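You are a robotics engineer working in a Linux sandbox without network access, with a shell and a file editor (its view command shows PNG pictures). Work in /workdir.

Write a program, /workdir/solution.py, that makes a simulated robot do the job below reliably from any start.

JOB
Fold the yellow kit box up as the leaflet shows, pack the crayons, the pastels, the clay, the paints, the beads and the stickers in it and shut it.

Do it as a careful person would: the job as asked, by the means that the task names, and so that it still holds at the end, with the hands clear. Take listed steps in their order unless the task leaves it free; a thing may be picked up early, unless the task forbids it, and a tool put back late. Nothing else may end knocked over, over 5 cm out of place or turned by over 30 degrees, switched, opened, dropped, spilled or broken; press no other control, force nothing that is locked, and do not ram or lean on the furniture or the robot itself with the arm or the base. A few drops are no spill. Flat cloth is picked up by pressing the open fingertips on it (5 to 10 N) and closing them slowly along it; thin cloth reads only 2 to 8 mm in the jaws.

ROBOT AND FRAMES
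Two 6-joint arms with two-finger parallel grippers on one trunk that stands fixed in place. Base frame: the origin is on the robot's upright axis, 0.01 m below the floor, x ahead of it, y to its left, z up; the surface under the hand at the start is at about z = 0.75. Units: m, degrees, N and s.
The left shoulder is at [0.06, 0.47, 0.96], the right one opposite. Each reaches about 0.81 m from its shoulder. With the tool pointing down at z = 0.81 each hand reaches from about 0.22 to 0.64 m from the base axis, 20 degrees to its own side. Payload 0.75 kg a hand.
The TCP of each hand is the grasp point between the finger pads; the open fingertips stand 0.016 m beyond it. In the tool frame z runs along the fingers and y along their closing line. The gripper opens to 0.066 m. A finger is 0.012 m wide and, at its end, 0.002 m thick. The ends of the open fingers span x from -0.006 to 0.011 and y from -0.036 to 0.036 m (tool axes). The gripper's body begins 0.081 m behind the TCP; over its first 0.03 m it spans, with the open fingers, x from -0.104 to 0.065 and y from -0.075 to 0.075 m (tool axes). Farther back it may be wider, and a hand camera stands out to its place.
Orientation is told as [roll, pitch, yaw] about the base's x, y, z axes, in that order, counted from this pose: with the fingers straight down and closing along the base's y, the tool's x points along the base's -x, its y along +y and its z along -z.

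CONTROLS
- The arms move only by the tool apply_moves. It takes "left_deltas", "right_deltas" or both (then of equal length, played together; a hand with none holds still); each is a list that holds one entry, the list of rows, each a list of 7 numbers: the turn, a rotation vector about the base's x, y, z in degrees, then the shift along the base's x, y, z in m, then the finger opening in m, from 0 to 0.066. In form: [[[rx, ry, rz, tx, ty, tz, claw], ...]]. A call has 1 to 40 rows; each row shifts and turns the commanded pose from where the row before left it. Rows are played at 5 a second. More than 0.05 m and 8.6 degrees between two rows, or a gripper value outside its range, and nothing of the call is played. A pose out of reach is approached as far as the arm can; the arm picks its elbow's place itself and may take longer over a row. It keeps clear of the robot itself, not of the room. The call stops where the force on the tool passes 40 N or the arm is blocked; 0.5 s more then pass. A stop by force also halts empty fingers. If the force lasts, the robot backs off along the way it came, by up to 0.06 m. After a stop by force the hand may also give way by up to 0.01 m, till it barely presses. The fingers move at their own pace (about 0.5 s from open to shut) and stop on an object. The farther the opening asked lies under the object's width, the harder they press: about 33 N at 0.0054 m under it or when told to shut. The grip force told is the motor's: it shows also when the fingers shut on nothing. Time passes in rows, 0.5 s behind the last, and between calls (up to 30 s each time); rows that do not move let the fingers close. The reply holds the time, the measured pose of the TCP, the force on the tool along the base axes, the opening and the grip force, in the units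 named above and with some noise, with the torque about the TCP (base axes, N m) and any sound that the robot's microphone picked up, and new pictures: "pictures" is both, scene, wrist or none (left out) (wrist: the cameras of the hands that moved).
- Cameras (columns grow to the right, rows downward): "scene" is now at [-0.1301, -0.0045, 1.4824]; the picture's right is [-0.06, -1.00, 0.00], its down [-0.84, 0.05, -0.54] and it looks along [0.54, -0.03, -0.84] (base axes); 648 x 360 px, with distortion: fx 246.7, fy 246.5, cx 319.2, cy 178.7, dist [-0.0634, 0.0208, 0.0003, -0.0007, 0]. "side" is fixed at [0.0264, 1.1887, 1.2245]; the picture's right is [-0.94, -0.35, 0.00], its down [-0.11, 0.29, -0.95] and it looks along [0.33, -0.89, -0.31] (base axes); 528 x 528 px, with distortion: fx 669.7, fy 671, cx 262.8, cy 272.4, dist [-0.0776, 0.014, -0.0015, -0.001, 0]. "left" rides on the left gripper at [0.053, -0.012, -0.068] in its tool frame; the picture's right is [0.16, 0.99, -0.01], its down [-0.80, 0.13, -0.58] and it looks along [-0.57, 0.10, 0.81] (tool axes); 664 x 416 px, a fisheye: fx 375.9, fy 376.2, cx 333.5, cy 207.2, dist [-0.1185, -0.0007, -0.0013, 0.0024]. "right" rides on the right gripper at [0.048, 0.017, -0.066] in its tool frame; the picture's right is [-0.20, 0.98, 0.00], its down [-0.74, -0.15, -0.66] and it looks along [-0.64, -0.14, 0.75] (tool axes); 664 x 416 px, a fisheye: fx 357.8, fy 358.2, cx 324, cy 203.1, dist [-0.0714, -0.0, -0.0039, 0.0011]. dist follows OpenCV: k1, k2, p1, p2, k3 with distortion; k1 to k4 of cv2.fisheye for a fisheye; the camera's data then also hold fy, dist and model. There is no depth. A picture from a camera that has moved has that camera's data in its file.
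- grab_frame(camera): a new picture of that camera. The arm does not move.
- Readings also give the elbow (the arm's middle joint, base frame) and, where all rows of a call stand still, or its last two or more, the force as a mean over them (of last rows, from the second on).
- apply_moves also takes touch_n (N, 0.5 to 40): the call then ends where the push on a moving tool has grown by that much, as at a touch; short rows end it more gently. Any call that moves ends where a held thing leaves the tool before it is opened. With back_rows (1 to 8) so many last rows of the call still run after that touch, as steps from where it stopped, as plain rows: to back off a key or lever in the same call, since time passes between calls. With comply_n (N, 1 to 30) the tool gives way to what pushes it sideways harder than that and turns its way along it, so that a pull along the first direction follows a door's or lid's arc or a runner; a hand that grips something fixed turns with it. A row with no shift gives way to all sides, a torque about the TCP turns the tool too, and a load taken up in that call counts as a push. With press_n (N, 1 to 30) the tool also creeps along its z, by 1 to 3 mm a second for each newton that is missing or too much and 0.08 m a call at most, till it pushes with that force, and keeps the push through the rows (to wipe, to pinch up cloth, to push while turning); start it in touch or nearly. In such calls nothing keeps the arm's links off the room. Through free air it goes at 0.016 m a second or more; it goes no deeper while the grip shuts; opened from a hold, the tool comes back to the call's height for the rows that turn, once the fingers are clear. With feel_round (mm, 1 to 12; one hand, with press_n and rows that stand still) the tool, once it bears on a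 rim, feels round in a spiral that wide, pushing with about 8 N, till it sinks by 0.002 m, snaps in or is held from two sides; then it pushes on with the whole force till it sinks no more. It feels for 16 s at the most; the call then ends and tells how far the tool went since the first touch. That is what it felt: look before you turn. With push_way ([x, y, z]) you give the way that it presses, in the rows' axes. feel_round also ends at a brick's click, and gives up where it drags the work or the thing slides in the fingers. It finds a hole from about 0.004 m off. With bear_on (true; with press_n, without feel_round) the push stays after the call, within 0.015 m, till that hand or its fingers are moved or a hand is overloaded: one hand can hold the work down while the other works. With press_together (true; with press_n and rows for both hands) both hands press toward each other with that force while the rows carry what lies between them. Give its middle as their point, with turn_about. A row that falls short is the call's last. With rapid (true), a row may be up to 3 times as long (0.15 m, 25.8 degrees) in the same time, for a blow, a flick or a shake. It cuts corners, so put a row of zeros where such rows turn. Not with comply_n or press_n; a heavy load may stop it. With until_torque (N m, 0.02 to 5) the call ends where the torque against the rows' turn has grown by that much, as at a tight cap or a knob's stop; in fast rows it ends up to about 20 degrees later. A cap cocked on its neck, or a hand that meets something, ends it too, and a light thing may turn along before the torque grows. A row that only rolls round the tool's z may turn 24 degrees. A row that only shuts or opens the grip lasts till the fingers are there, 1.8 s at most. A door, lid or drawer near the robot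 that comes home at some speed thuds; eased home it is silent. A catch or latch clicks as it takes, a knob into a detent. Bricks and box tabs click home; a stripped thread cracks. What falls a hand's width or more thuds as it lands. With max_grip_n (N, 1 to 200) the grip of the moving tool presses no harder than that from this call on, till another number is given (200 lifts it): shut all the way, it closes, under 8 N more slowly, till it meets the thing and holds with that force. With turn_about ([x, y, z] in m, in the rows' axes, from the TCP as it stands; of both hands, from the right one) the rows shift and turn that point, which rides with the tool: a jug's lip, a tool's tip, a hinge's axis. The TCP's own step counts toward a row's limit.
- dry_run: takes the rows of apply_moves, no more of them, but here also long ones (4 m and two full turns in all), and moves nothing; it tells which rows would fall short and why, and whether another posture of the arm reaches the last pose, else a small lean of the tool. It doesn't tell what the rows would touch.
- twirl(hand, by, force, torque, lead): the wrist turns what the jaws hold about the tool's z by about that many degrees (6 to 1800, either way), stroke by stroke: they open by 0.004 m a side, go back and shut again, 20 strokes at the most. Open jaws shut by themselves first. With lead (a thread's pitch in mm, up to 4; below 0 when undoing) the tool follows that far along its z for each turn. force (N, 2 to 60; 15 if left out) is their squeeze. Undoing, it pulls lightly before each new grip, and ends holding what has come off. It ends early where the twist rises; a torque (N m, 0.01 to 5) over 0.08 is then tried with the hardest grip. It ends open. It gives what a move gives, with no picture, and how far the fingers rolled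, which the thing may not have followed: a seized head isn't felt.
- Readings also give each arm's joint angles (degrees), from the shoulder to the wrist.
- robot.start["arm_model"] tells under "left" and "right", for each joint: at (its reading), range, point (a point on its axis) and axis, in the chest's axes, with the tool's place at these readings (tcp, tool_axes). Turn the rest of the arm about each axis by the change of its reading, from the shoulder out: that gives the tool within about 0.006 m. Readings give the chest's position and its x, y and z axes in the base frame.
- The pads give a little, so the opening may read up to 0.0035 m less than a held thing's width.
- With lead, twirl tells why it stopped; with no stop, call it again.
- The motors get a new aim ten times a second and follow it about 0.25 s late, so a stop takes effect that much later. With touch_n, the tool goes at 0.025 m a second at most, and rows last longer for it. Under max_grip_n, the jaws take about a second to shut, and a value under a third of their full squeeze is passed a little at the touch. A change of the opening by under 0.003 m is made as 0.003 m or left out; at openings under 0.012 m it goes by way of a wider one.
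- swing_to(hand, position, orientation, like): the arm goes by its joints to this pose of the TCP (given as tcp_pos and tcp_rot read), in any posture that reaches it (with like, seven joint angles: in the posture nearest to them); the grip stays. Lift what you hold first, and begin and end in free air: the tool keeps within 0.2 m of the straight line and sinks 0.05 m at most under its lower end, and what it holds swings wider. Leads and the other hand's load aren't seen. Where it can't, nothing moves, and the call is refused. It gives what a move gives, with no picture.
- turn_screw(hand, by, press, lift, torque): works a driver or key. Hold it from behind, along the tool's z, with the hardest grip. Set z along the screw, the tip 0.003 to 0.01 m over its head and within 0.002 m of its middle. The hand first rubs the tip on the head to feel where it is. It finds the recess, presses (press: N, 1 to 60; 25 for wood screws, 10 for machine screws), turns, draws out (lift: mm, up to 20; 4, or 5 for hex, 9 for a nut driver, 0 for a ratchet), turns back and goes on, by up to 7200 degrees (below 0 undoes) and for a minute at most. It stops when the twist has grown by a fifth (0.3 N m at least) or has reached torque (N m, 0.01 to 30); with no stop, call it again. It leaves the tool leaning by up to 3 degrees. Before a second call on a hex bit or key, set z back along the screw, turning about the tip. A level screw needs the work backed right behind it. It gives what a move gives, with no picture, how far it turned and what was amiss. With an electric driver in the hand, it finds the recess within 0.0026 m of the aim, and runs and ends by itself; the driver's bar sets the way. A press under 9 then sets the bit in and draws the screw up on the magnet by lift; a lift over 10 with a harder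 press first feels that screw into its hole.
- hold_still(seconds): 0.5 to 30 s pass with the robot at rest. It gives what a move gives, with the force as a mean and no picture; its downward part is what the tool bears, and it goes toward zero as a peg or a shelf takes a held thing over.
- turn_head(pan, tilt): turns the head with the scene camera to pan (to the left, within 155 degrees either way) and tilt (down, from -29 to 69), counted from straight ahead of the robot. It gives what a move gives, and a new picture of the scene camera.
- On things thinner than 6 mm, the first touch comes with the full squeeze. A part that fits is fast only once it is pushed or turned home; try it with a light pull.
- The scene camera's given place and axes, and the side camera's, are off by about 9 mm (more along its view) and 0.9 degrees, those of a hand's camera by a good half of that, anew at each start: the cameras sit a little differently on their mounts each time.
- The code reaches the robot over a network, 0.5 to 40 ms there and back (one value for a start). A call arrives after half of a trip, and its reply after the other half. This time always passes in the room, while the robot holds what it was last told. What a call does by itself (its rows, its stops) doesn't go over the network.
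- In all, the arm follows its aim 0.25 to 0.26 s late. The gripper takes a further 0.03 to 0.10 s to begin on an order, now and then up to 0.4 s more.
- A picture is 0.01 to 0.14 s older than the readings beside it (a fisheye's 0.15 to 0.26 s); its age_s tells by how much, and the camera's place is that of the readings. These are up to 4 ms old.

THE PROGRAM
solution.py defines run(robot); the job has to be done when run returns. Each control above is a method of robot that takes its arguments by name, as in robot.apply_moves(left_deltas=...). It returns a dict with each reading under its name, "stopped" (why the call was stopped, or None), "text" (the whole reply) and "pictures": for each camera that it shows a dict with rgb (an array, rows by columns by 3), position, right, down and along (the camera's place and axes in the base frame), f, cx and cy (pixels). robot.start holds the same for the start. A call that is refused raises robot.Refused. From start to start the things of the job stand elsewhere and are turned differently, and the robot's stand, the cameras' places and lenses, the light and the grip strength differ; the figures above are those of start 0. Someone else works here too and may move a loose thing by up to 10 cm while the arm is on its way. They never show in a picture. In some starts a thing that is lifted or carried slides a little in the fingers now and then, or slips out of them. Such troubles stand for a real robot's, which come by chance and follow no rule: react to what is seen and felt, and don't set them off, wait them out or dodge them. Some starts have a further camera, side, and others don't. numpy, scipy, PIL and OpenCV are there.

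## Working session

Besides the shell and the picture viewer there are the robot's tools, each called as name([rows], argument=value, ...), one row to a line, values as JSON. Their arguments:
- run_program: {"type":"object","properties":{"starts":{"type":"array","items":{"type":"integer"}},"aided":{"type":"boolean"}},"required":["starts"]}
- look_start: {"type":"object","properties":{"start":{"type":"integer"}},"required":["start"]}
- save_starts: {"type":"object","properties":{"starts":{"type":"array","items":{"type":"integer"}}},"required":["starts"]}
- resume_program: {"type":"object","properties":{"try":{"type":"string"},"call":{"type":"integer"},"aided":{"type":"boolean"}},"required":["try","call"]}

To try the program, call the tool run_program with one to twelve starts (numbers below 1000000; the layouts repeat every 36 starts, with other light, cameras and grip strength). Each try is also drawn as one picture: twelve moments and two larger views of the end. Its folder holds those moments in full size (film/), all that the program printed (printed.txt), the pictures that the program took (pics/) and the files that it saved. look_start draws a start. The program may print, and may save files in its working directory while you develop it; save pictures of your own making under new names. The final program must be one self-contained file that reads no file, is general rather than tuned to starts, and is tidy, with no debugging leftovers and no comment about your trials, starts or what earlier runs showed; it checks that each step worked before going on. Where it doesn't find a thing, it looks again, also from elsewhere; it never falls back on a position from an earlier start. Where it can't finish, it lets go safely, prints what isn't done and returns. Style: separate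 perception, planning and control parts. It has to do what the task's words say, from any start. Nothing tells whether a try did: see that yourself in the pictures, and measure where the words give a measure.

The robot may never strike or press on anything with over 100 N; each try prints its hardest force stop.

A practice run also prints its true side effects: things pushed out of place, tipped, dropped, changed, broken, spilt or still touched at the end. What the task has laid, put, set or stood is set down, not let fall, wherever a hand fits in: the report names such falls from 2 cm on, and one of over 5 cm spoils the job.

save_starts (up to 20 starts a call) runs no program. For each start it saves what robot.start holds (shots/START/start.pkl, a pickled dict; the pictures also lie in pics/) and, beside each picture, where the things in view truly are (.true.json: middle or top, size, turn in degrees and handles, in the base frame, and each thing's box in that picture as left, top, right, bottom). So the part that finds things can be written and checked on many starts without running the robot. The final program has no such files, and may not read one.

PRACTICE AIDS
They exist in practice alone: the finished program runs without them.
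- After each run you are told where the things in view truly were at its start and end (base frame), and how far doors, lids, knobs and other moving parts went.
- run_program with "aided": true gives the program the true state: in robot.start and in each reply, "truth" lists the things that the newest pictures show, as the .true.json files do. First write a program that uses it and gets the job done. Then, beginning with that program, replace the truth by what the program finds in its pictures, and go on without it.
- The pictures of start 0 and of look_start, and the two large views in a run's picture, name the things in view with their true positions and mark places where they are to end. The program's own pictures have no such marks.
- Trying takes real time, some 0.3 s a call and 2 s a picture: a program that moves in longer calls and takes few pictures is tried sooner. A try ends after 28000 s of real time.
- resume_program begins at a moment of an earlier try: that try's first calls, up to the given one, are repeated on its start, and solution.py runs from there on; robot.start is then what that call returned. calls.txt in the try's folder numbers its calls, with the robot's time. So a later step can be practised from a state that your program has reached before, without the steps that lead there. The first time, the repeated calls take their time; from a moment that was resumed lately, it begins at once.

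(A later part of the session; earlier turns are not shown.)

```bash
cd /workdir && ls && wc -l src/*.py
```

```text
build.py
cal0.pkl
cal1.pkl
calls.py
dev.py
ed.py
fing.py
fitkin.py
fitkin2.py
fitservo.py
flat.py
force.py
geo0.py
kin.pkl
last.sh
lib.py
mock.py
mont.py
off0.pkl
off1.pkl
pics
plot.py
runs
shots
solution.py
src
start0
t1.py
t2.py
t3.py
v
   101 src/10_geometry.py
   107 src/20_arm.py
    81 src/30_box.py
   162 src/40_vision.py
   207 src/45_estimate.py
    89 src/47_things.py
   146 src/50_plan.py
   214 src/55_strokes.py
   161 src/60_control.py
    62 src/65_watch.py
   120 src/70_job.py
    38 src/base0.py
    96 src/devwrap.py
    30 src/e1.py
    25 src/e10.py
    41 src/e2.py
    18 src/e3.py
    22 src/e4.py
    21 src/e5.py
    14 src/e6.py
    10 src/e7.py
    17 src/e8.py
    27 src/e9.py
    27 src/kin0.py
  1836 total
```

```bash
cd /workdir && cat src/70_job.py src/e7.py src/devwrap.py
```

```text
# ======================================================================================
# The job
# ======================================================================================
SETTING_TIME = 6  # seconds for which a crease is held so that it keeps its share of the bend
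KEPT_SHARE = 0.595
LEANS = (-40, -30, -20, -10, 0, 10, 20, 30, 40)
HOLD_SPOTS = {"floor": {"x": (-0.04, 0.0, 0.04), "y": (-0.06, 0.02, 0.06)},
              "lid": {"x": (-0.04, 0.0, 0.04), "y": (0.18, 0.21)},
              "front": {"x": (-0.04, 0.0, 0.04), "y": (-0.04, -0.01)},
              "back": {"x": (-0.04, 0.0, 0.04), "y": (0.06, 0.17)}}


def family(name):
    """A panel, its parent and all that hangs on it."""
    members = [name]
    for child in HINGES:
        if PANELS[child].parent in members:
            members.append(child)
    return members + [PANELS[name].parent]


class Job:
    def __init__(self, arms):
        self.arms, self.world, self.robot = arms, arms.world, arms.robot

    def plans(self, hand, make, choices, touched, **more):
        return Planner(self.world).plans(hand, make, choices, touched, self.arms.servos[hand].q, **more)

    def holders(self, hand, spot):
        flat = [name for name, frame in panel_frames(self.world.angles).items() if frame[2, 2] > 0.99]
        choices = dict(HOLD_SPOTS[spot], lean=(15, 28, 38), bearing=(-50, -25, 0, 25, 50), spin=(0, 180))
        return self.plans(hand, partial(holding, self.world, hand), choices, flat,
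                          dislike=lambda lean, **_: (lean / 70) ** 2)

    def play(self, phase, *plans, **options):
        return self.arms.move({plan.hand: plan.stroke[phase] for plan in plans if phase in plan.stroke}, **options)

    def begin(self, *plans):
        self.arms.swing({plan.hand: (plan.joints[0], plan.stroke["approach"][0].width) for plan in plans})
        self.play("approach", *plans, rest=1)
        self.arms.settle(plans[0].hand)

    def land(self, *plans):
        self.arms.land({plan.hand: plan.stroke["land"][0] for plan in plans if "land" in plan.stroke})
        self.play("hold", *plans)

    def work(self, phase, worker, holder, **options):
        """The holding hand leans against what the working hand does."""
        hold, path = holder.stroke["hold"][0], worker.stroke.get(phase)
        if path:
            bracing = [hold._replace(load=hold.load - point.load * [0.5, 0.5, 0, 0, 0, 0]) for point in path]
            return self.arms.move({worker.hand: path, holder.hand: bracing}, **options)

    def pry(self, worker, holder):
        hand, edge = worker.hand, worker.stroke["wedge"][-1]
        inward = unit(edge.load[:3] * [1, 1, 0])
        for _ in range(3):
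            self.work("wedge", worker, holder)
            miss = self.arms.miss(hand)
            self.arms.offsets[hand] = self.arms.offsets[hand] + np.clip(miss @ inward, -2 * MM, 5 * MM) * inward
            self.work("jog", worker, holder)
            self.work("back", worker, holder)
            if miss[2] < 0.8 * MM:
                break
        self.work("wedge", worker, holder)

    def fold(self, worker, holder):
        self.begin(worker, holder)
        self.land(worker, holder)
        if "wedge" in worker.stroke:
            self.pry(worker, holder)
        self.work("lift", worker, holder)
        self.work("fold", worker, holder)
        self.robot.hold_still(seconds=SETTING_TIME)
        self.work("unload", worker, holder)
        self.play("leave", worker)
        self.play("leave", holder)

    def fold_flap(self, name, hand, bend, press, alongs):
        choices = dict(along=alongs, lean=LEANS, flip=FLIPS, first_tilt=(11,), last_tilt=(-20, 0, 20))
        workers = self.plans(hand, partial(flap_folding, self.world, name, bend, press), choices, family(name),
                             dislike=lambda lean, **_: (lean / 50) ** 2)
        self.fold(*Planner.pair(workers, self.holders(other(hand), PANELS[name].parent)))
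        self.world.expect({name: KEPT_SHARE * bend})

    def fold_side(self, side):
        self.fold_flap(side + " side", "left", 148 * DEG, 7, (-0.07, -0.04, -0.01))
        self.world.expect({f"{side} {end} ear": -14 * DEG for end in ("front", "back")})

    def fold_ear(self, name, bend):
        hand, spot = ("left", "back") if "front" in name else ("right", "front")
        choices = dict(lean=(0, 10, 20, 30), bearing=(-75, -50, -25, 0, 25, 50, 75), flip=FLIPS)
        workers = self.plans(hand, partial(ear_folding, self.world, hand, name, bend), choices, family(name) + ["floor", "front wall", "wall top", "inner wall", "back wall", "lid"],
                             dislike=lambda lean, **_: (lean / 50) ** 2)
        self.fold(*Planner.pair(workers, self.holders(other(hand), spot)))
        self.world.expect({name: KEPT_SHARE * bend})

    def raise_front(self):
        choices = dict(along=(-0.025, 0, 0.025), lean=LEANS, flip=FLIPS, first_tilt=(12,), last_tilt=(0, 20))
        workers = self.plans("left", partial(front_raising, self.world), choices, family("front wall"),
                             dislike=lambda lean, **_: (lean / 50) ** 2)
        self.fold(*Planner.pair(workers, self.holders("right", "floor")))
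        self.world.expect(front_chain(52 * DEG, 83 * DEG)[0])

    def lock_front(self):
        choices = dict(along=(0,), lean=LEANS, flip=FLIPS, tilt=(-10, 0, 10))
        touched = family("front wall") + ["left front ear", "right front ear"]
        workers = self.plans("left", partial(front_locking, self.world), choices, touched,
                             dislike=lambda lean, **_: (lean / 50) ** 2)
        worker, holder = Planner.pair(workers, self.holders("right", "floor"))
        self.begin(worker, holder)
        self.land(holder)
        self.work("fold", worker, holder)
        self.work("close", worker, holder, max_grip_n=25)
        self.arms.move({"left": [worker.stroke["squeeze"][0]._replace(width=0)]}, rest=8)
        self.play("leave", worker)
        self.play("leave", holder)
        self.world.expect({**front_chain(np.pi / 2, np.pi)[0], **{f"{side} {part}": np.pi / 2 for side in HANDS for part in ("side", "front ear")}})


def experiment(a, w):
    j = spy(Job(a), ('lift', 'fold', 'close'))
    S = [('cal', lambda: calibrated(a), 'lid', -9), ('s1', lambda: j.fold_side('left'), 'left side', 60), ('s2', lambda: j.fold_side('right'), 'right side', 60),
         ('e1', lambda: j.fold_ear('left front ear', 135 * DEG), 'left front ear', 50), ('e2', lambda: j.fold_ear('right front ear', 135 * DEG), 'right front ear', 50),
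         ('f1', j.raise_front, 'front wall', 30), ('f2', j.lock_front, 'front wall', 80)]
    done = pickle.loads(base64.b64decode(SAVED)).get('name'); k = [s[0] for s in S].index(done) + 1 if done else 0
    for tag, f, n, least in S[k:]:
        f(); sync(tag, 'left', 'right'); R.mark(tag)
        if w.angles[n] < least * DEG: break
    snap('end', 'scene')
import pickle, time, base64, traceback
np.set_printoptions(precision=1, suppress=True, linewidth=200)
class Recorder:
    """dev only: logs every call and checkpoints"""
    def __init__(s, robot, n0=0):
        s.r = robot; s.start = robot.start; s.Refused = robot.Refused; s.n = n0; s.log = []; s.marks = {}; s.ctx = None; s.truth = robot.start.get('truth'); s.lines = []
        s.rec('start', {}, robot.start)
    def rec(s, name, kw, res):
        e = {k: v for k, v in res.items() if k not in ('pictures', 'text')}
        e['pictures'] = {c: {k: v for k, v in p.items() if k != 'rgb'} for c, p in res.get('pictures', {}).items()}
        e['extra'] = [l for l in res['text'].split('\n') if not l.startswith(('left', 'right', 'chest', 'head', 'time', 'taken'))]
        e.update(n=s.n, call=name, kw=kw)
        if e['extra']: s.say('   !', e['extra'])
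        if s.ctx:
            a = s.ctx; e['state'] = a.world.state.copy(); e['mounts'] = dict(a.world.mounts)
            e['servo'] = {h: dict(q=v.q, w=v.width, target=tuple(v.target), lean=v.lean.copy(), bias=v.bias.copy(), command=v.command) for h, v in a.servos.items()}
        if res.get('truth'): s.truth = res['truth']
        if 'time_s' in res: s.last = res
        s.log.append(e)
    def say(s, *a): s.lines.append(f'[{s.n}] ' + ' '.join(map(str, a)))
    def __getattr__(s, name):
        def f(**kw):
            res = getattr(s.r, name)(**kw); s.n += 1; s.rec(name, kw, res); return res
        return f
    def mark(s, name, extra=None):
        a = s.ctx
        s.marks[name] = pickle.loads(pickle.dumps(dict(n=s.n, extra=extra, world=(a.world.state, a.world.covariance, a.world.mounts), things={k: tuple(v) for k, v in a.world.things.items()}, offset=s.__dict__.get('offset'),
            servo={h: dict(q=v.q, width=v.width, target=tuple(v.target), lean=v.lean, bias=v.bias, command=v.command) for h, v in a.servos.items()})))
        s.say('== mark', name, 't', s.last['time_s'] if 'last' in s.__dict__ else '')
    def save(s):
        pickle.dump(dict(log=s.log, marks=s.marks), open('log.pkl', 'wb')); open('say.txt', 'w').write('\n'.join(s.lines) + '\n')
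def restore(robot, M):
    rec = Recorder(robot, M.get('n', 0)); w = World({h: Kinematics(h) for h in HANDS})
    if 'world' in M: w.state, w.covariance, w.mounts = M['world']
    w.things = {k: Solid(*v) for k, v in M.get('things', {}).items()}; rec.offset = M.get('offset')
    if 'servo' in M:
        a = Arms.__new__(Arms); a.robot, a.world, a.servos, a.offsets = rec, w, {}, dict.fromkeys(HANDS, 0 * Z)
        for h, d in M['servo'].items():
            v = Servo.__new__(Servo); v.__dict__.update(d, kinematics=w.kinematics[h], target=Row(*d['target'])); a.servos[h] = v
    else: a = Arms(rec, w)
    rec.ctx = a
    global R; R = rec
    return a
def tell(tag, *hands):
    a = R.ctx; B = inverse(a.world.box)
    for h in hands:
        R.say(tag, h[0], 'at', transform(B, a.tip(h)[:3, 3]) / MM, 'miss', B[:3, :3] @ a.miss(h) / MM, 'push', B[:3, :3] @ a.servos[h].push(), 'F', np.round(B[:3, :3] @ R.last[h + '_wrist_force']).astype(int), 'w %.0f' % (a.servos[h].width / MM))
def short(n): return ''.join(x[0] for x in n.replace('yellow kit box ', '').split())
def snap(tag, *cams):
    for c in cams: R.grab_frame(camera=c)
    if R.truth:
        b = [t for t in R.truth if t['name'] == 'yellow kit box']
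        R.say(tag, 'TRUE', *[(t['centre'], t['yaw'], t['tilt']) for t in b], ' '.join(sorted('%s=%.1f' % (short(t['name']), t['now']) for t in R.truth if abs(t.get('now', 0)) > .5)))
def run(robot):
    a = restore(robot, pickle.loads(base64.b64decode(SAVED)))
    try: experiment(a, a.world)
    except Exception: R.say(traceback.format_exc()[-900:])
    finally: R.save()
def tool(w, p, pointing, closing, off=0):
    z = unit(pointing); y = unit(np.array(closing) - z * (z @ closing))
    return w.box @ pose(np.array(p) * MM - y * off, np.stack([np.cross(y, z), y, z], 1))
def lean(d, a): return -Z * np.cos(a * DEG) - unit(d) * np.sin(a * DEG)
def now(n): return ([x['now'] for x in R.truth if x['name'].endswith(n)] + [np.nan])[0]
def spy(job, pics=()):
    work, begin = job.work, job.begin
    def wrapped(phase, W, H, **kw):
        r = work(phase, W, H, **kw)
        if phase in pics and phase in W.stroke: tell(phase, W.hand); snap(phase, W.hand)
        if phase in ('wedge', 'jog'): R.lines[-1] += ' %s%s' % (phase[0], inverse(job.world.box)[:3, :3] @ job.arms.miss(W.hand) / MM)
        return r
    def begun(*plans):
        R.say('plan', *['%s %.2f %s' % (p.hand[0], p.cost, list(p.choice.values())) for p in plans]); return begin(*plans)
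    job.work, job.begin = wrapped, begun
    return job
def true_pose(T, angles):
    F = panel_frames(angles); A = []; B = []
    for t in T:
        n = t['name'].replace('yellow kit box ', '')
        if n == 'yellow kit box': A.append((0, 0)); B.append(t['centre'][:2])
        if n in HINGES: A.append(transform(F[n], PANELS[n].pivot)[:2]); B.append(t['pivot'][:2])
    A = np.array(A); B = np.array(B); a = A - A.mean(0); b = B - B.mean(0)
    M = pose(axes=rotation(Z * np.arctan2((a[:, 0] * b[:, 1] - a[:, 1] * b[:, 0]).sum(), (a * b).sum()))); M[:2, 3] = B.mean(0) - M[:2, :2] @ A.mean(0)
    return M
def sync(tag, *cams):
    """dev only: box pose and hinges from the truth; OFFSET = my frame from true frame"""
    w = R.ctx.world; T = []
    for c in cams: R.grab_frame(camera=c); T += [t for t in R.truth if t['name'] not in [u['name'] for u in T]]
    R.truth = T; snap(tag)
    if 'MOCK' in globals(): return
    w.expect({t['name'][15:]: t['now'] * DEG for t in T if 'now' in t})
    B = R.offset @ true_pose(T, w.angles)
    w.state[w.slots['box'][2:5]] = np.arctan2(B[1, 0], B[0, 0]), B[0, 3], B[1, 3]
def calibrated(a):
    Watcher(a).calibrate(); w = a.world; R.offset = w.box @ inverse(pose(w.table * Z) @ true_pose(R.start['truth'], {})); R.mark('cal')
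    T = {t['name']: t for t in R.start['truth']}
    R.say('table %.4f' % w.table, 'leaflet' in w.things, *[(transform(inverse(R.offset), w.things[n].pose[:3, 3]) - T[n]['centre'])[:2] / MM if n in w.things and n in T else n for n in PACKS])
```

```bash
cd /workdir && cat src/55_strokes.py src/30_box.py
```

```text
# ======================================================================================
# Planning: the strokes. Angles that are chosen among are in degrees.
# ======================================================================================
CREASE_TORQUE = (0, 14, 28, 70), (0.1, 1.2, 1.3, 0.75)  # degrees of bend, N m for each metre of crease
HOLD_FORCE = -19 * Z
EAR_FORCE = 0.7
HOVER, LANDING = 0.075, 0.003
FLIPS = (1, -1)


def tool_axes(pointing, closing):
    along = unit(pointing)
    across = unit(closing - along * (along @ closing))
    return np.stack([np.cross(across, along), across, along], 1)


def leaning(world, hand, point, lean, bearing, spin=0):
    """Tool axes in the box's frame, leaning toward the hand's shoulder or `bearing` degrees off that way."""
    home = transform(inverse(world.box), world.kinematics[hand].shoulder) - point
    toward = rotation(Z * bearing * DEG) @ unit(home * [1, 1, 0])
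    axes = tool_axes(-Z * np.cos(lean * DEG) - toward * np.sin(lean * DEG), np.cross(toward, Z))
    return axes @ rotation(Z * spin * DEG)


def tip_lift(axes):
    """How far the middle of a leaning fingertip is above its lowest corner."""
    return 0.0049 * abs(axes[2, 0])


def waypoint(world, point, axes, width, pace=MEDIUM, force=np.zeros(3), lever=0.0, angles=None):
    """A waypoint from a pose and a force in the box's frame; the force acts `lever` along the closing line."""
    box = world.box
    tip, force = box @ pose(point, axes), box[:3, :3] @ force
    return Waypoint(tip, width, pace, np.r_[force, np.cross(lever * tip[:3, 1], force)], angles)


def viewing(world, hand, target, distance, lean, bearing, spin):
    """The hand's camera looks past the fingers at a point."""
    axes = leaning(world, hand, target, lean, bearing, spin)
    eye = pose(axes=axes) @ inverse(TIP) @ world.mounts[hand]
    return {"approach": [waypoint(world, target - transform(eye, distance * unit((0, -0.15, 1))), axes, OPEN, FAST)]}


def holding(world, hand, x, y, lean, bearing, spin):
    """Both fingertips press the flat card onto the table."""
    axes = leaning(world, hand, (x, y, 0), lean, bearing, spin)
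    pressing = waypoint(world, (x, y, CARD + tip_lift(axes)), axes, OPEN, SLOW, HOLD_FORCE)
    return {"approach": [raised(pressing, HOVER), raised(pressing, 0.008)],
            "land": [pressing._replace(load=0.4 * pressing.load)],
            "hold": [pressing],
            "leave": [raised(pressing, 0), raised(pressing, HOVER)]}


class Crease:
    """Places the open hand across a level crease. Points are (outward, up) from the crease."""

    def __init__(self, world, name, along, lean, flip):
        panel = PANELS[name]
        self.world, self.axis, self.outward, self.flip = world, panel.axis, np.cross(Z, panel.axis), flip
        self.origin = panel.pivot + along * np.abs(panel.axis)
        self.upright = tool_axes(-Z * np.cos(lean * DEG) - np.abs(panel.axis) * np.sin(lean * DEG), flip * self.outward)

    def vector(self, pair):
        return pair[0] * self.outward + pair[1] * Z

    def edge(self, name):
        """How far outward a flat panel ends."""
        outline = PANELS[name].outline - self.origin
        corners = np.c_[outline @ self.axis, outline @ self.outward]
        return max(a[1] + (b[1] - a[1]) * a[0] / (a[0] - b[0])
                   for a, b in zip(corners, np.roll(corners, -1, 0)) if a[0] * b[0] <= 0 and a[0] != b[0])

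    def place(self, finger, point, tilt, width=OPEN, bearer=0, **more):
        """The tip of the outer (+1) or inner (-1) finger at a point, the hand tilted outward."""
        axes = rotation(-self.axis * tilt * DEG) @ self.upright
        middle = self.origin + self.vector(point) - finger * self.flip * axes[:, 1] * width / 2
        return waypoint(self.world, middle + tip_lift(axes) * Z, axes, width, lever=bearer * self.flip * width / 2, **more)

    def push(self, edge, direction, tilt, force=0.0, squeeze=0.0, gap=0.0, overlap=0.011, **more):
        """The outer finger behind a panel that ends at `edge` and runs at the angle `direction`.

        `force` acts across the panel and `squeeze` along it.
        """
        face, normal = max(direction, (84.5 - tilt) * DEG), polar(direction + np.pi / 2)
        point = edge - CARD / 2 * normal - overlap * polar(face) - gap * polar(face + np.pi / 2)
        point[1] = max(point[1], -MM)
        return self.place(1, point, tilt, bearer=1, force=self.vector(force * normal - squeeze * polar(direction)), **more)

    def prying(self, length, tilt, jog):
        """The outer finger slides along the table to a cut edge and jogs it up, to get under it the next time."""
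        def at(gap, height, down, push):
            return self.place(1, (length + gap, height - MM), tilt, bearer=1, pace=SLOW, force=self.vector((-push, -down)))

        return {"approach": [raised(at(0.008, 0, 0, 0), height) for height in (HOVER, 0.008)],
                "land": [at(0.008, 0, 5, 0)],
                "wedge": [at(0.003, 0, 7, 3), at(0, 0, 7, 5.5), at(0, 0, 7, 7), at(0, 0, 7, 7)],
                "jog": [at(0, 0, 0, 4.5), at(0, jog, -1, 4.5), at(0, jog, -1, 4.5)],
                "back": [at(0, jog, 0, 1.5), at(0.006, jog, 0, 0), at(0.006, jog, 0, 0), at(0.006, 0, 0, 0), at(0.006, 0, 7, 0)]}


def crease_length(name):
    return np.ptp(PANELS[name].outline @ PANELS[name].axis)


def steps(start, end, size):
    return np.linspace(start, end, max(2, int(np.ceil(abs(end - start) / size)) + 1))


def flap_folding(world, name, bend, press, along, lean, flip, first_tilt, last_tilt):
    """Pries a flap off the table if it is flat, and folds it over to the angle `bend`."""
    crease = Crease(world, name, along, lean, flip)
    length, start = crease.edge(name), max(world.angles[name], 0)

    def at(angle, loaded=False, press=0.0, gap=0.0):
        turned = (angle - start) / DEG
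        force = loaded * np.interp(turned, *CREASE_TORQUE) * crease_length(name) / length
        squeeze = loaded * np.interp(angle / DEG, (18, 55), (6, 0))
        overlap = min(length * np.sin(start) + np.interp(turned, (30, 70), (0.0015, 0.011)), 0.011)
        return crease.push(length * polar(angle), angle, np.interp(angle / DEG, (40, 120), (first_tilt, last_tilt)),
                           force + press, squeeze, gap, overlap, pace=SLOW if turned < 40 else MEDIUM, angles={name: angle})

    if start < 15 * DEG:
        stroke = crease.prying(length, first_tilt, 3.5 * MM)
    else:
        stroke = {"approach": [raised(at(start, gap=0.008), 0.05), at(start, gap=0.008)]}
    rest = 0.55 * bend
    stroke["lift"] = [at(start + angle * DEG, True) for angle in (0, 7, 14, 21, 28)]
    stroke["fold"] = [at(angle, True) for angle in steps(start + 36 * DEG, bend, 11 * DEG)] + [at(bend, True, press)]
    stroke["unload"] = [at(angle) for angle in steps(bend, rest, 20 * DEG)] + [at(rest, gap=0.006)]
    stroke["leave"] = [raised(stroke["unload"][-1], 0.04)]
    return stroke


def shifted(start, shift):
    return start._replace(tip=pose(shift) @ start.tip)


def raised(start, height):
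    return shifted(start, height * Z)._replace(pace=FAST, load=NO_LOAD)


def ear_folding(world, hand, name, bend, lean, bearing, flip):
    """One finger sweeps an ear inward to the angle `bend`; it pushes low so as not to tip the side wall."""
    panel, width = PANELS[name], 0.04
    aim = np.sign(panel.pivot) * (0.108, EAR_CREASE + 0.046, 0)
    pointing = leaning(world, hand, panel.pivot, lean, bearing)[:, 2]
    tipping = []

    def at(angle, push=0.0, gap=0.0):
        frame, facing = (panel_frames({**world.angles, name: each})[name] for each in (angle, np.clip(angle, 0, 80 * DEG)))
        axes = tool_axes(pointing, -flip * facing[:3, 2])
        finger = aim + (FINGER_EDGES * [1, flip, 1]) @ axes.T @ frame[:3, :3]
        finger = finger[within(panel.outline, finger)]
        contact = finger[np.argmax(finger[:, 2])]
        tipping.append(np.cos(angle) * (contact[2] - finger[:4, 2].max()))
        point = transform(frame, aim - (contact[2] + gap) * Z) - flip * axes[:, 1] * width / 2
        return waypoint(world, point, axes, width, force=push * frame[:3, 2], angles={name: angle})

    start, rest = world.angles[name], 0.55 * bend
    stroke = {"approach": [raised(at(start, gap=0.016), 0.06), at(start, gap=0.012)],
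              "fold": [at(angle, EAR_FORCE) for angle in steps(start, bend, 15 * DEG)],
              "unload": [at(angle) for angle in steps(bend, rest, 20 * DEG)] + [at(rest, gap=0.008)],
              "leave": [raised(at(rest, gap=0.008), 0.06)]}
    return stroke if max(tipping) < 3 * MM else None


def front_chain(wall, curl):
    """With the front wall at one angle and the two creases above it sharing another: angles, edge, direction."""
    angles = {"front wall": wall, "wall top": curl / 2, "inner wall": curl / 2}
    edge = WALL * polar(wall) + 0.007 * polar(wall + curl / 2) + 0.0465 * polar(wall + curl)
    return angles, edge, wall + curl


def front_raising(world, along, lean, flip, first_tilt, last_tilt):
    """Pries up the end of the front flaps, stands the front wall up and curls the inner wall over."""
    crease = Crease(world, "front wall", along, lean, flip)

    def at(wall, curl, force=0.0, gap=0.0):
        angles, edge, direction = front_chain(wall * DEG, curl * DEG)
        squeeze = np.interp(wall + curl, (18, 50), (4.5, 0)) if force else 0
        return crease.push(edge, direction, np.interp(wall + curl, (50, 180), (first_tilt, last_tilt)), force, squeeze, gap,
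                           np.interp(wall + curl, (30, 70), (0.003, 0.015)), angles=angles)

    stroke = crease.prying(crease.edge("inner wall"), first_tilt, 0.01)
    stroke["lift"] = [at(*state) for state in ((0, 0, 0.2), (3, 3, 0.5), (7, 7, 1.1), (12, 11, 2), (18, 13, 2.3))]
    stroke["fold"] = ([at(wall, 12, 1.8) for wall in range(28, 89, 12)]
                      + [at(90, curl, force) for curl, force in ((30, 5), (50, 6), (70, 5), (90, 4), (110, 4), (125, 4), (140, 4))])
    stroke["unload"] = [at(*state) for state in ((90, 120), (85, 100), (70, 90), (55, 80), (45, 70))] + [at(45, 70, gap=0.008)]
    stroke["leave"] = [raised(stroke["unload"][-1], 0.03)]
    return stroke


def front_locking(world, along, lean, flip, tilt):
    """The inner finger rolls the inner wall down over the ears; the fingers then squeeze its tabs home."""
    crease = Crease(world, "front wall", along, lean, flip)

    def at(wall, curl, width, force=0.0, gap=0.0):
        angles, edge, direction = front_chain(wall * DEG, curl * DEG)
        normal = polar(direction + np.pi / 2)
        point = edge - 0.014 * polar(direction) - (CARD / 2 + gap) * normal
        return crease.place(-1, point, np.interp(wall + curl, (150, 240), (tilt, 0)), width,
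                            force=crease.vector(force * normal), angles=angles)

    wall, curl = world.angles["front wall"] / DEG, (world.angles["wall top"] + world.angles["inner wall"]) / DEG
    path = [(wall + share * (90 - wall), curl + share * (max(curl, 100) - curl)) for share in np.linspace(0, 1, 5)]
    angles = front_chain(np.pi / 2, np.pi)[0]
    middle = np.array([-0.0035, 0.016])
    return {"approach": [raised(at(wall, curl, OPEN, gap=0.012), 0.02), at(wall, curl, OPEN, gap=0.012)],
            "fold": [at(*state, OPEN, 1.0) for state in path] + [at(90, angle, OPEN, 3) for angle in (115, 130, 145)],
            "close": [at(90, 145, 0.034, 3), at(90, 160, 0.025, 1), at(90, 170, 0.018)],
            "squeeze": [crease.place(0, middle, 0, 0.01, angles=angles)],
            "leave": [crease.place(0, middle, 0, 0.04, angles=angles), crease.place(0, middle + (0, 0.06), 0, 0.04, angles=angles)]}


# ======================================================================================
# Model of the box: origin under the middle of its floor, x to its right side, y to its back
# ======================================================================================
CARD = 0.003
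HALF_WIDTH, HALF_DEPTH, WALL = 0.0965, 0.0915, 0.05
EAR_CREASE = 0.0883
Panel = namedtuple("Panel", "parent pivot axis outline creases")


def make_panels():
    """The blank's panels as they lie flat. `creases` numbers the outline's edges that are not cut."""
    def symmetric(half):
        return half + [(-x, y) for x, y in half[::-1]]

    panels = {
        "floor": Panel(None, (0, 0), X, symmetric([(0.0965, -0.0915), (0.0965, 0.0915)]), (0, 1, 2, 3)),
        "front wall": Panel("floor", (0, -0.0915), -X, symmetric([(0.097, -0.1415), (0.097, -0.0915)]), (1, 3)),
        "wall top": Panel("front wall", (0, -0.1415), -X, symmetric([(0.094, -0.1485), (0.094, -0.1415)]), (1, 3)),
        "inner wall": Panel("wall top", (0, -0.1485), -X, symmetric(
            [(0.036, -0.195), (0.038, -0.1975), (0.068, -0.1975), (0.07, -0.195), (0.0905, -0.195),
             (0.0935, -0.1485)]), (5,)),
        "back wall": Panel("floor", (0, 0.0915), X, symmetric([(0.097, 0.0915), (0.097, 0.1417)]), (1, 3)),
        "lid": Panel("back wall", (0, 0.1417), X, symmetric([(0.094, 0.1417), (0.094, 0.3148)]), (0, 1, 2, 3)),
        "lid flap": Panel("lid", (0, 0.3148), X, symmetric([(0.09, 0.3148), (0.0785, 0.357)]), (3,)),
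    }
    sided = {
        "side": Panel("floor", (0.0965, 0), -Y, [(0.0965, -0.0883), (0.1465, -0.0883), (0.1465, 0.0883),
                                                 (0.0965, 0.0883)], (0, 2, 3)),
        "front ear": Panel("side", (0.122, -0.0883), -X, [(0.1, -0.0883), (0.1, -0.1465), (0.135, -0.1465),
                                                          (0.1447, -0.127), (0.1447, -0.0883)], (4,)),
        "back ear": Panel("side", (0.122, 0.0883), X, [(0.145, 0.0883), (0.145, 0.125), (0.135, 0.1445),
                                                       (0.1, 0.1445), (0.1, 0.0883)], (4,)),
        "lid wing": Panel("lid", (0.092, 0.228), -Y, [(0.094, 0.147), (0.108, 0.153), (0.122, 0.168),
                                                      (0.1365, 0.193), (0.1367, 0.291), (0.094, 0.3088)], (5,)),
    }
    for side, sign in (("right", 1), ("left", -1)):
        for name, panel in sided.items():
            panels[f"{side} {name}"] = Panel(
                f"{side} side" if panel.parent == "side" else panel.parent, (sign * panel.pivot[0], panel.pivot[1]),
                panel.axis * [1, sign, 1], [(sign * x, y) for x, y in panel.outline], panel.creases)
    return {name: panel._replace(pivot=np.array([*panel.pivot, CARD / 2]),
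                                 outline=np.array([[x, y, CARD / 2] for x, y in panel.outline]))
            for name, panel in panels.items()}


PANELS = make_panels()
NAMES = list(PANELS)
HINGES = NAMES[1:]
FLAT_SOLIDS = {name: Solid(pose((panel.outline.min(0) + panel.outline.max(0)) / 2), np.ptp(panel.outline, axis=0) + CARD * Z)
               for name, panel in PANELS.items()}


def panel_frames(angles):
    """For each panel, the pose that carries it from the flat blank to its folded place."""
    frames = {"floor": np.eye(4)}
    for name in HINGES:
        panel = PANELS[name]
        frames[name] = frames[panel.parent] @ turn_about(panel.pivot, panel.axis, angles.get(name, 0.0))
    return frames


def sample_edges(step=0.004):
    """Points along the cut edges: place, outward direction and the panel's number."""
    points, outwards, owners = [], [], []
    for number, panel in enumerate(PANELS.values()):
        for edge, (start, end) in enumerate(zip(panel.outline, np.roll(panel.outline, -1, 0))):
            length = np.linalg.norm(end - start)
            if edge in panel.creases or length < 0.008:
                continue
            outward = np.cross(unit(end - start), Z)
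            outward *= np.sign(outward @ (start - panel.outline.mean(0)))
            for along in np.linspace(0.003, length - 0.003, max(1, int(length / step))):
                points.append(start + unit(end - start) * along)
                outwards.append(outward)
                owners.append(number)
    return np.array(points), np.array(outwards), np.array(owners)


EDGE_POINTS, EDGE_OUTWARDS, EDGE_OWNERS = sample_edges()
```

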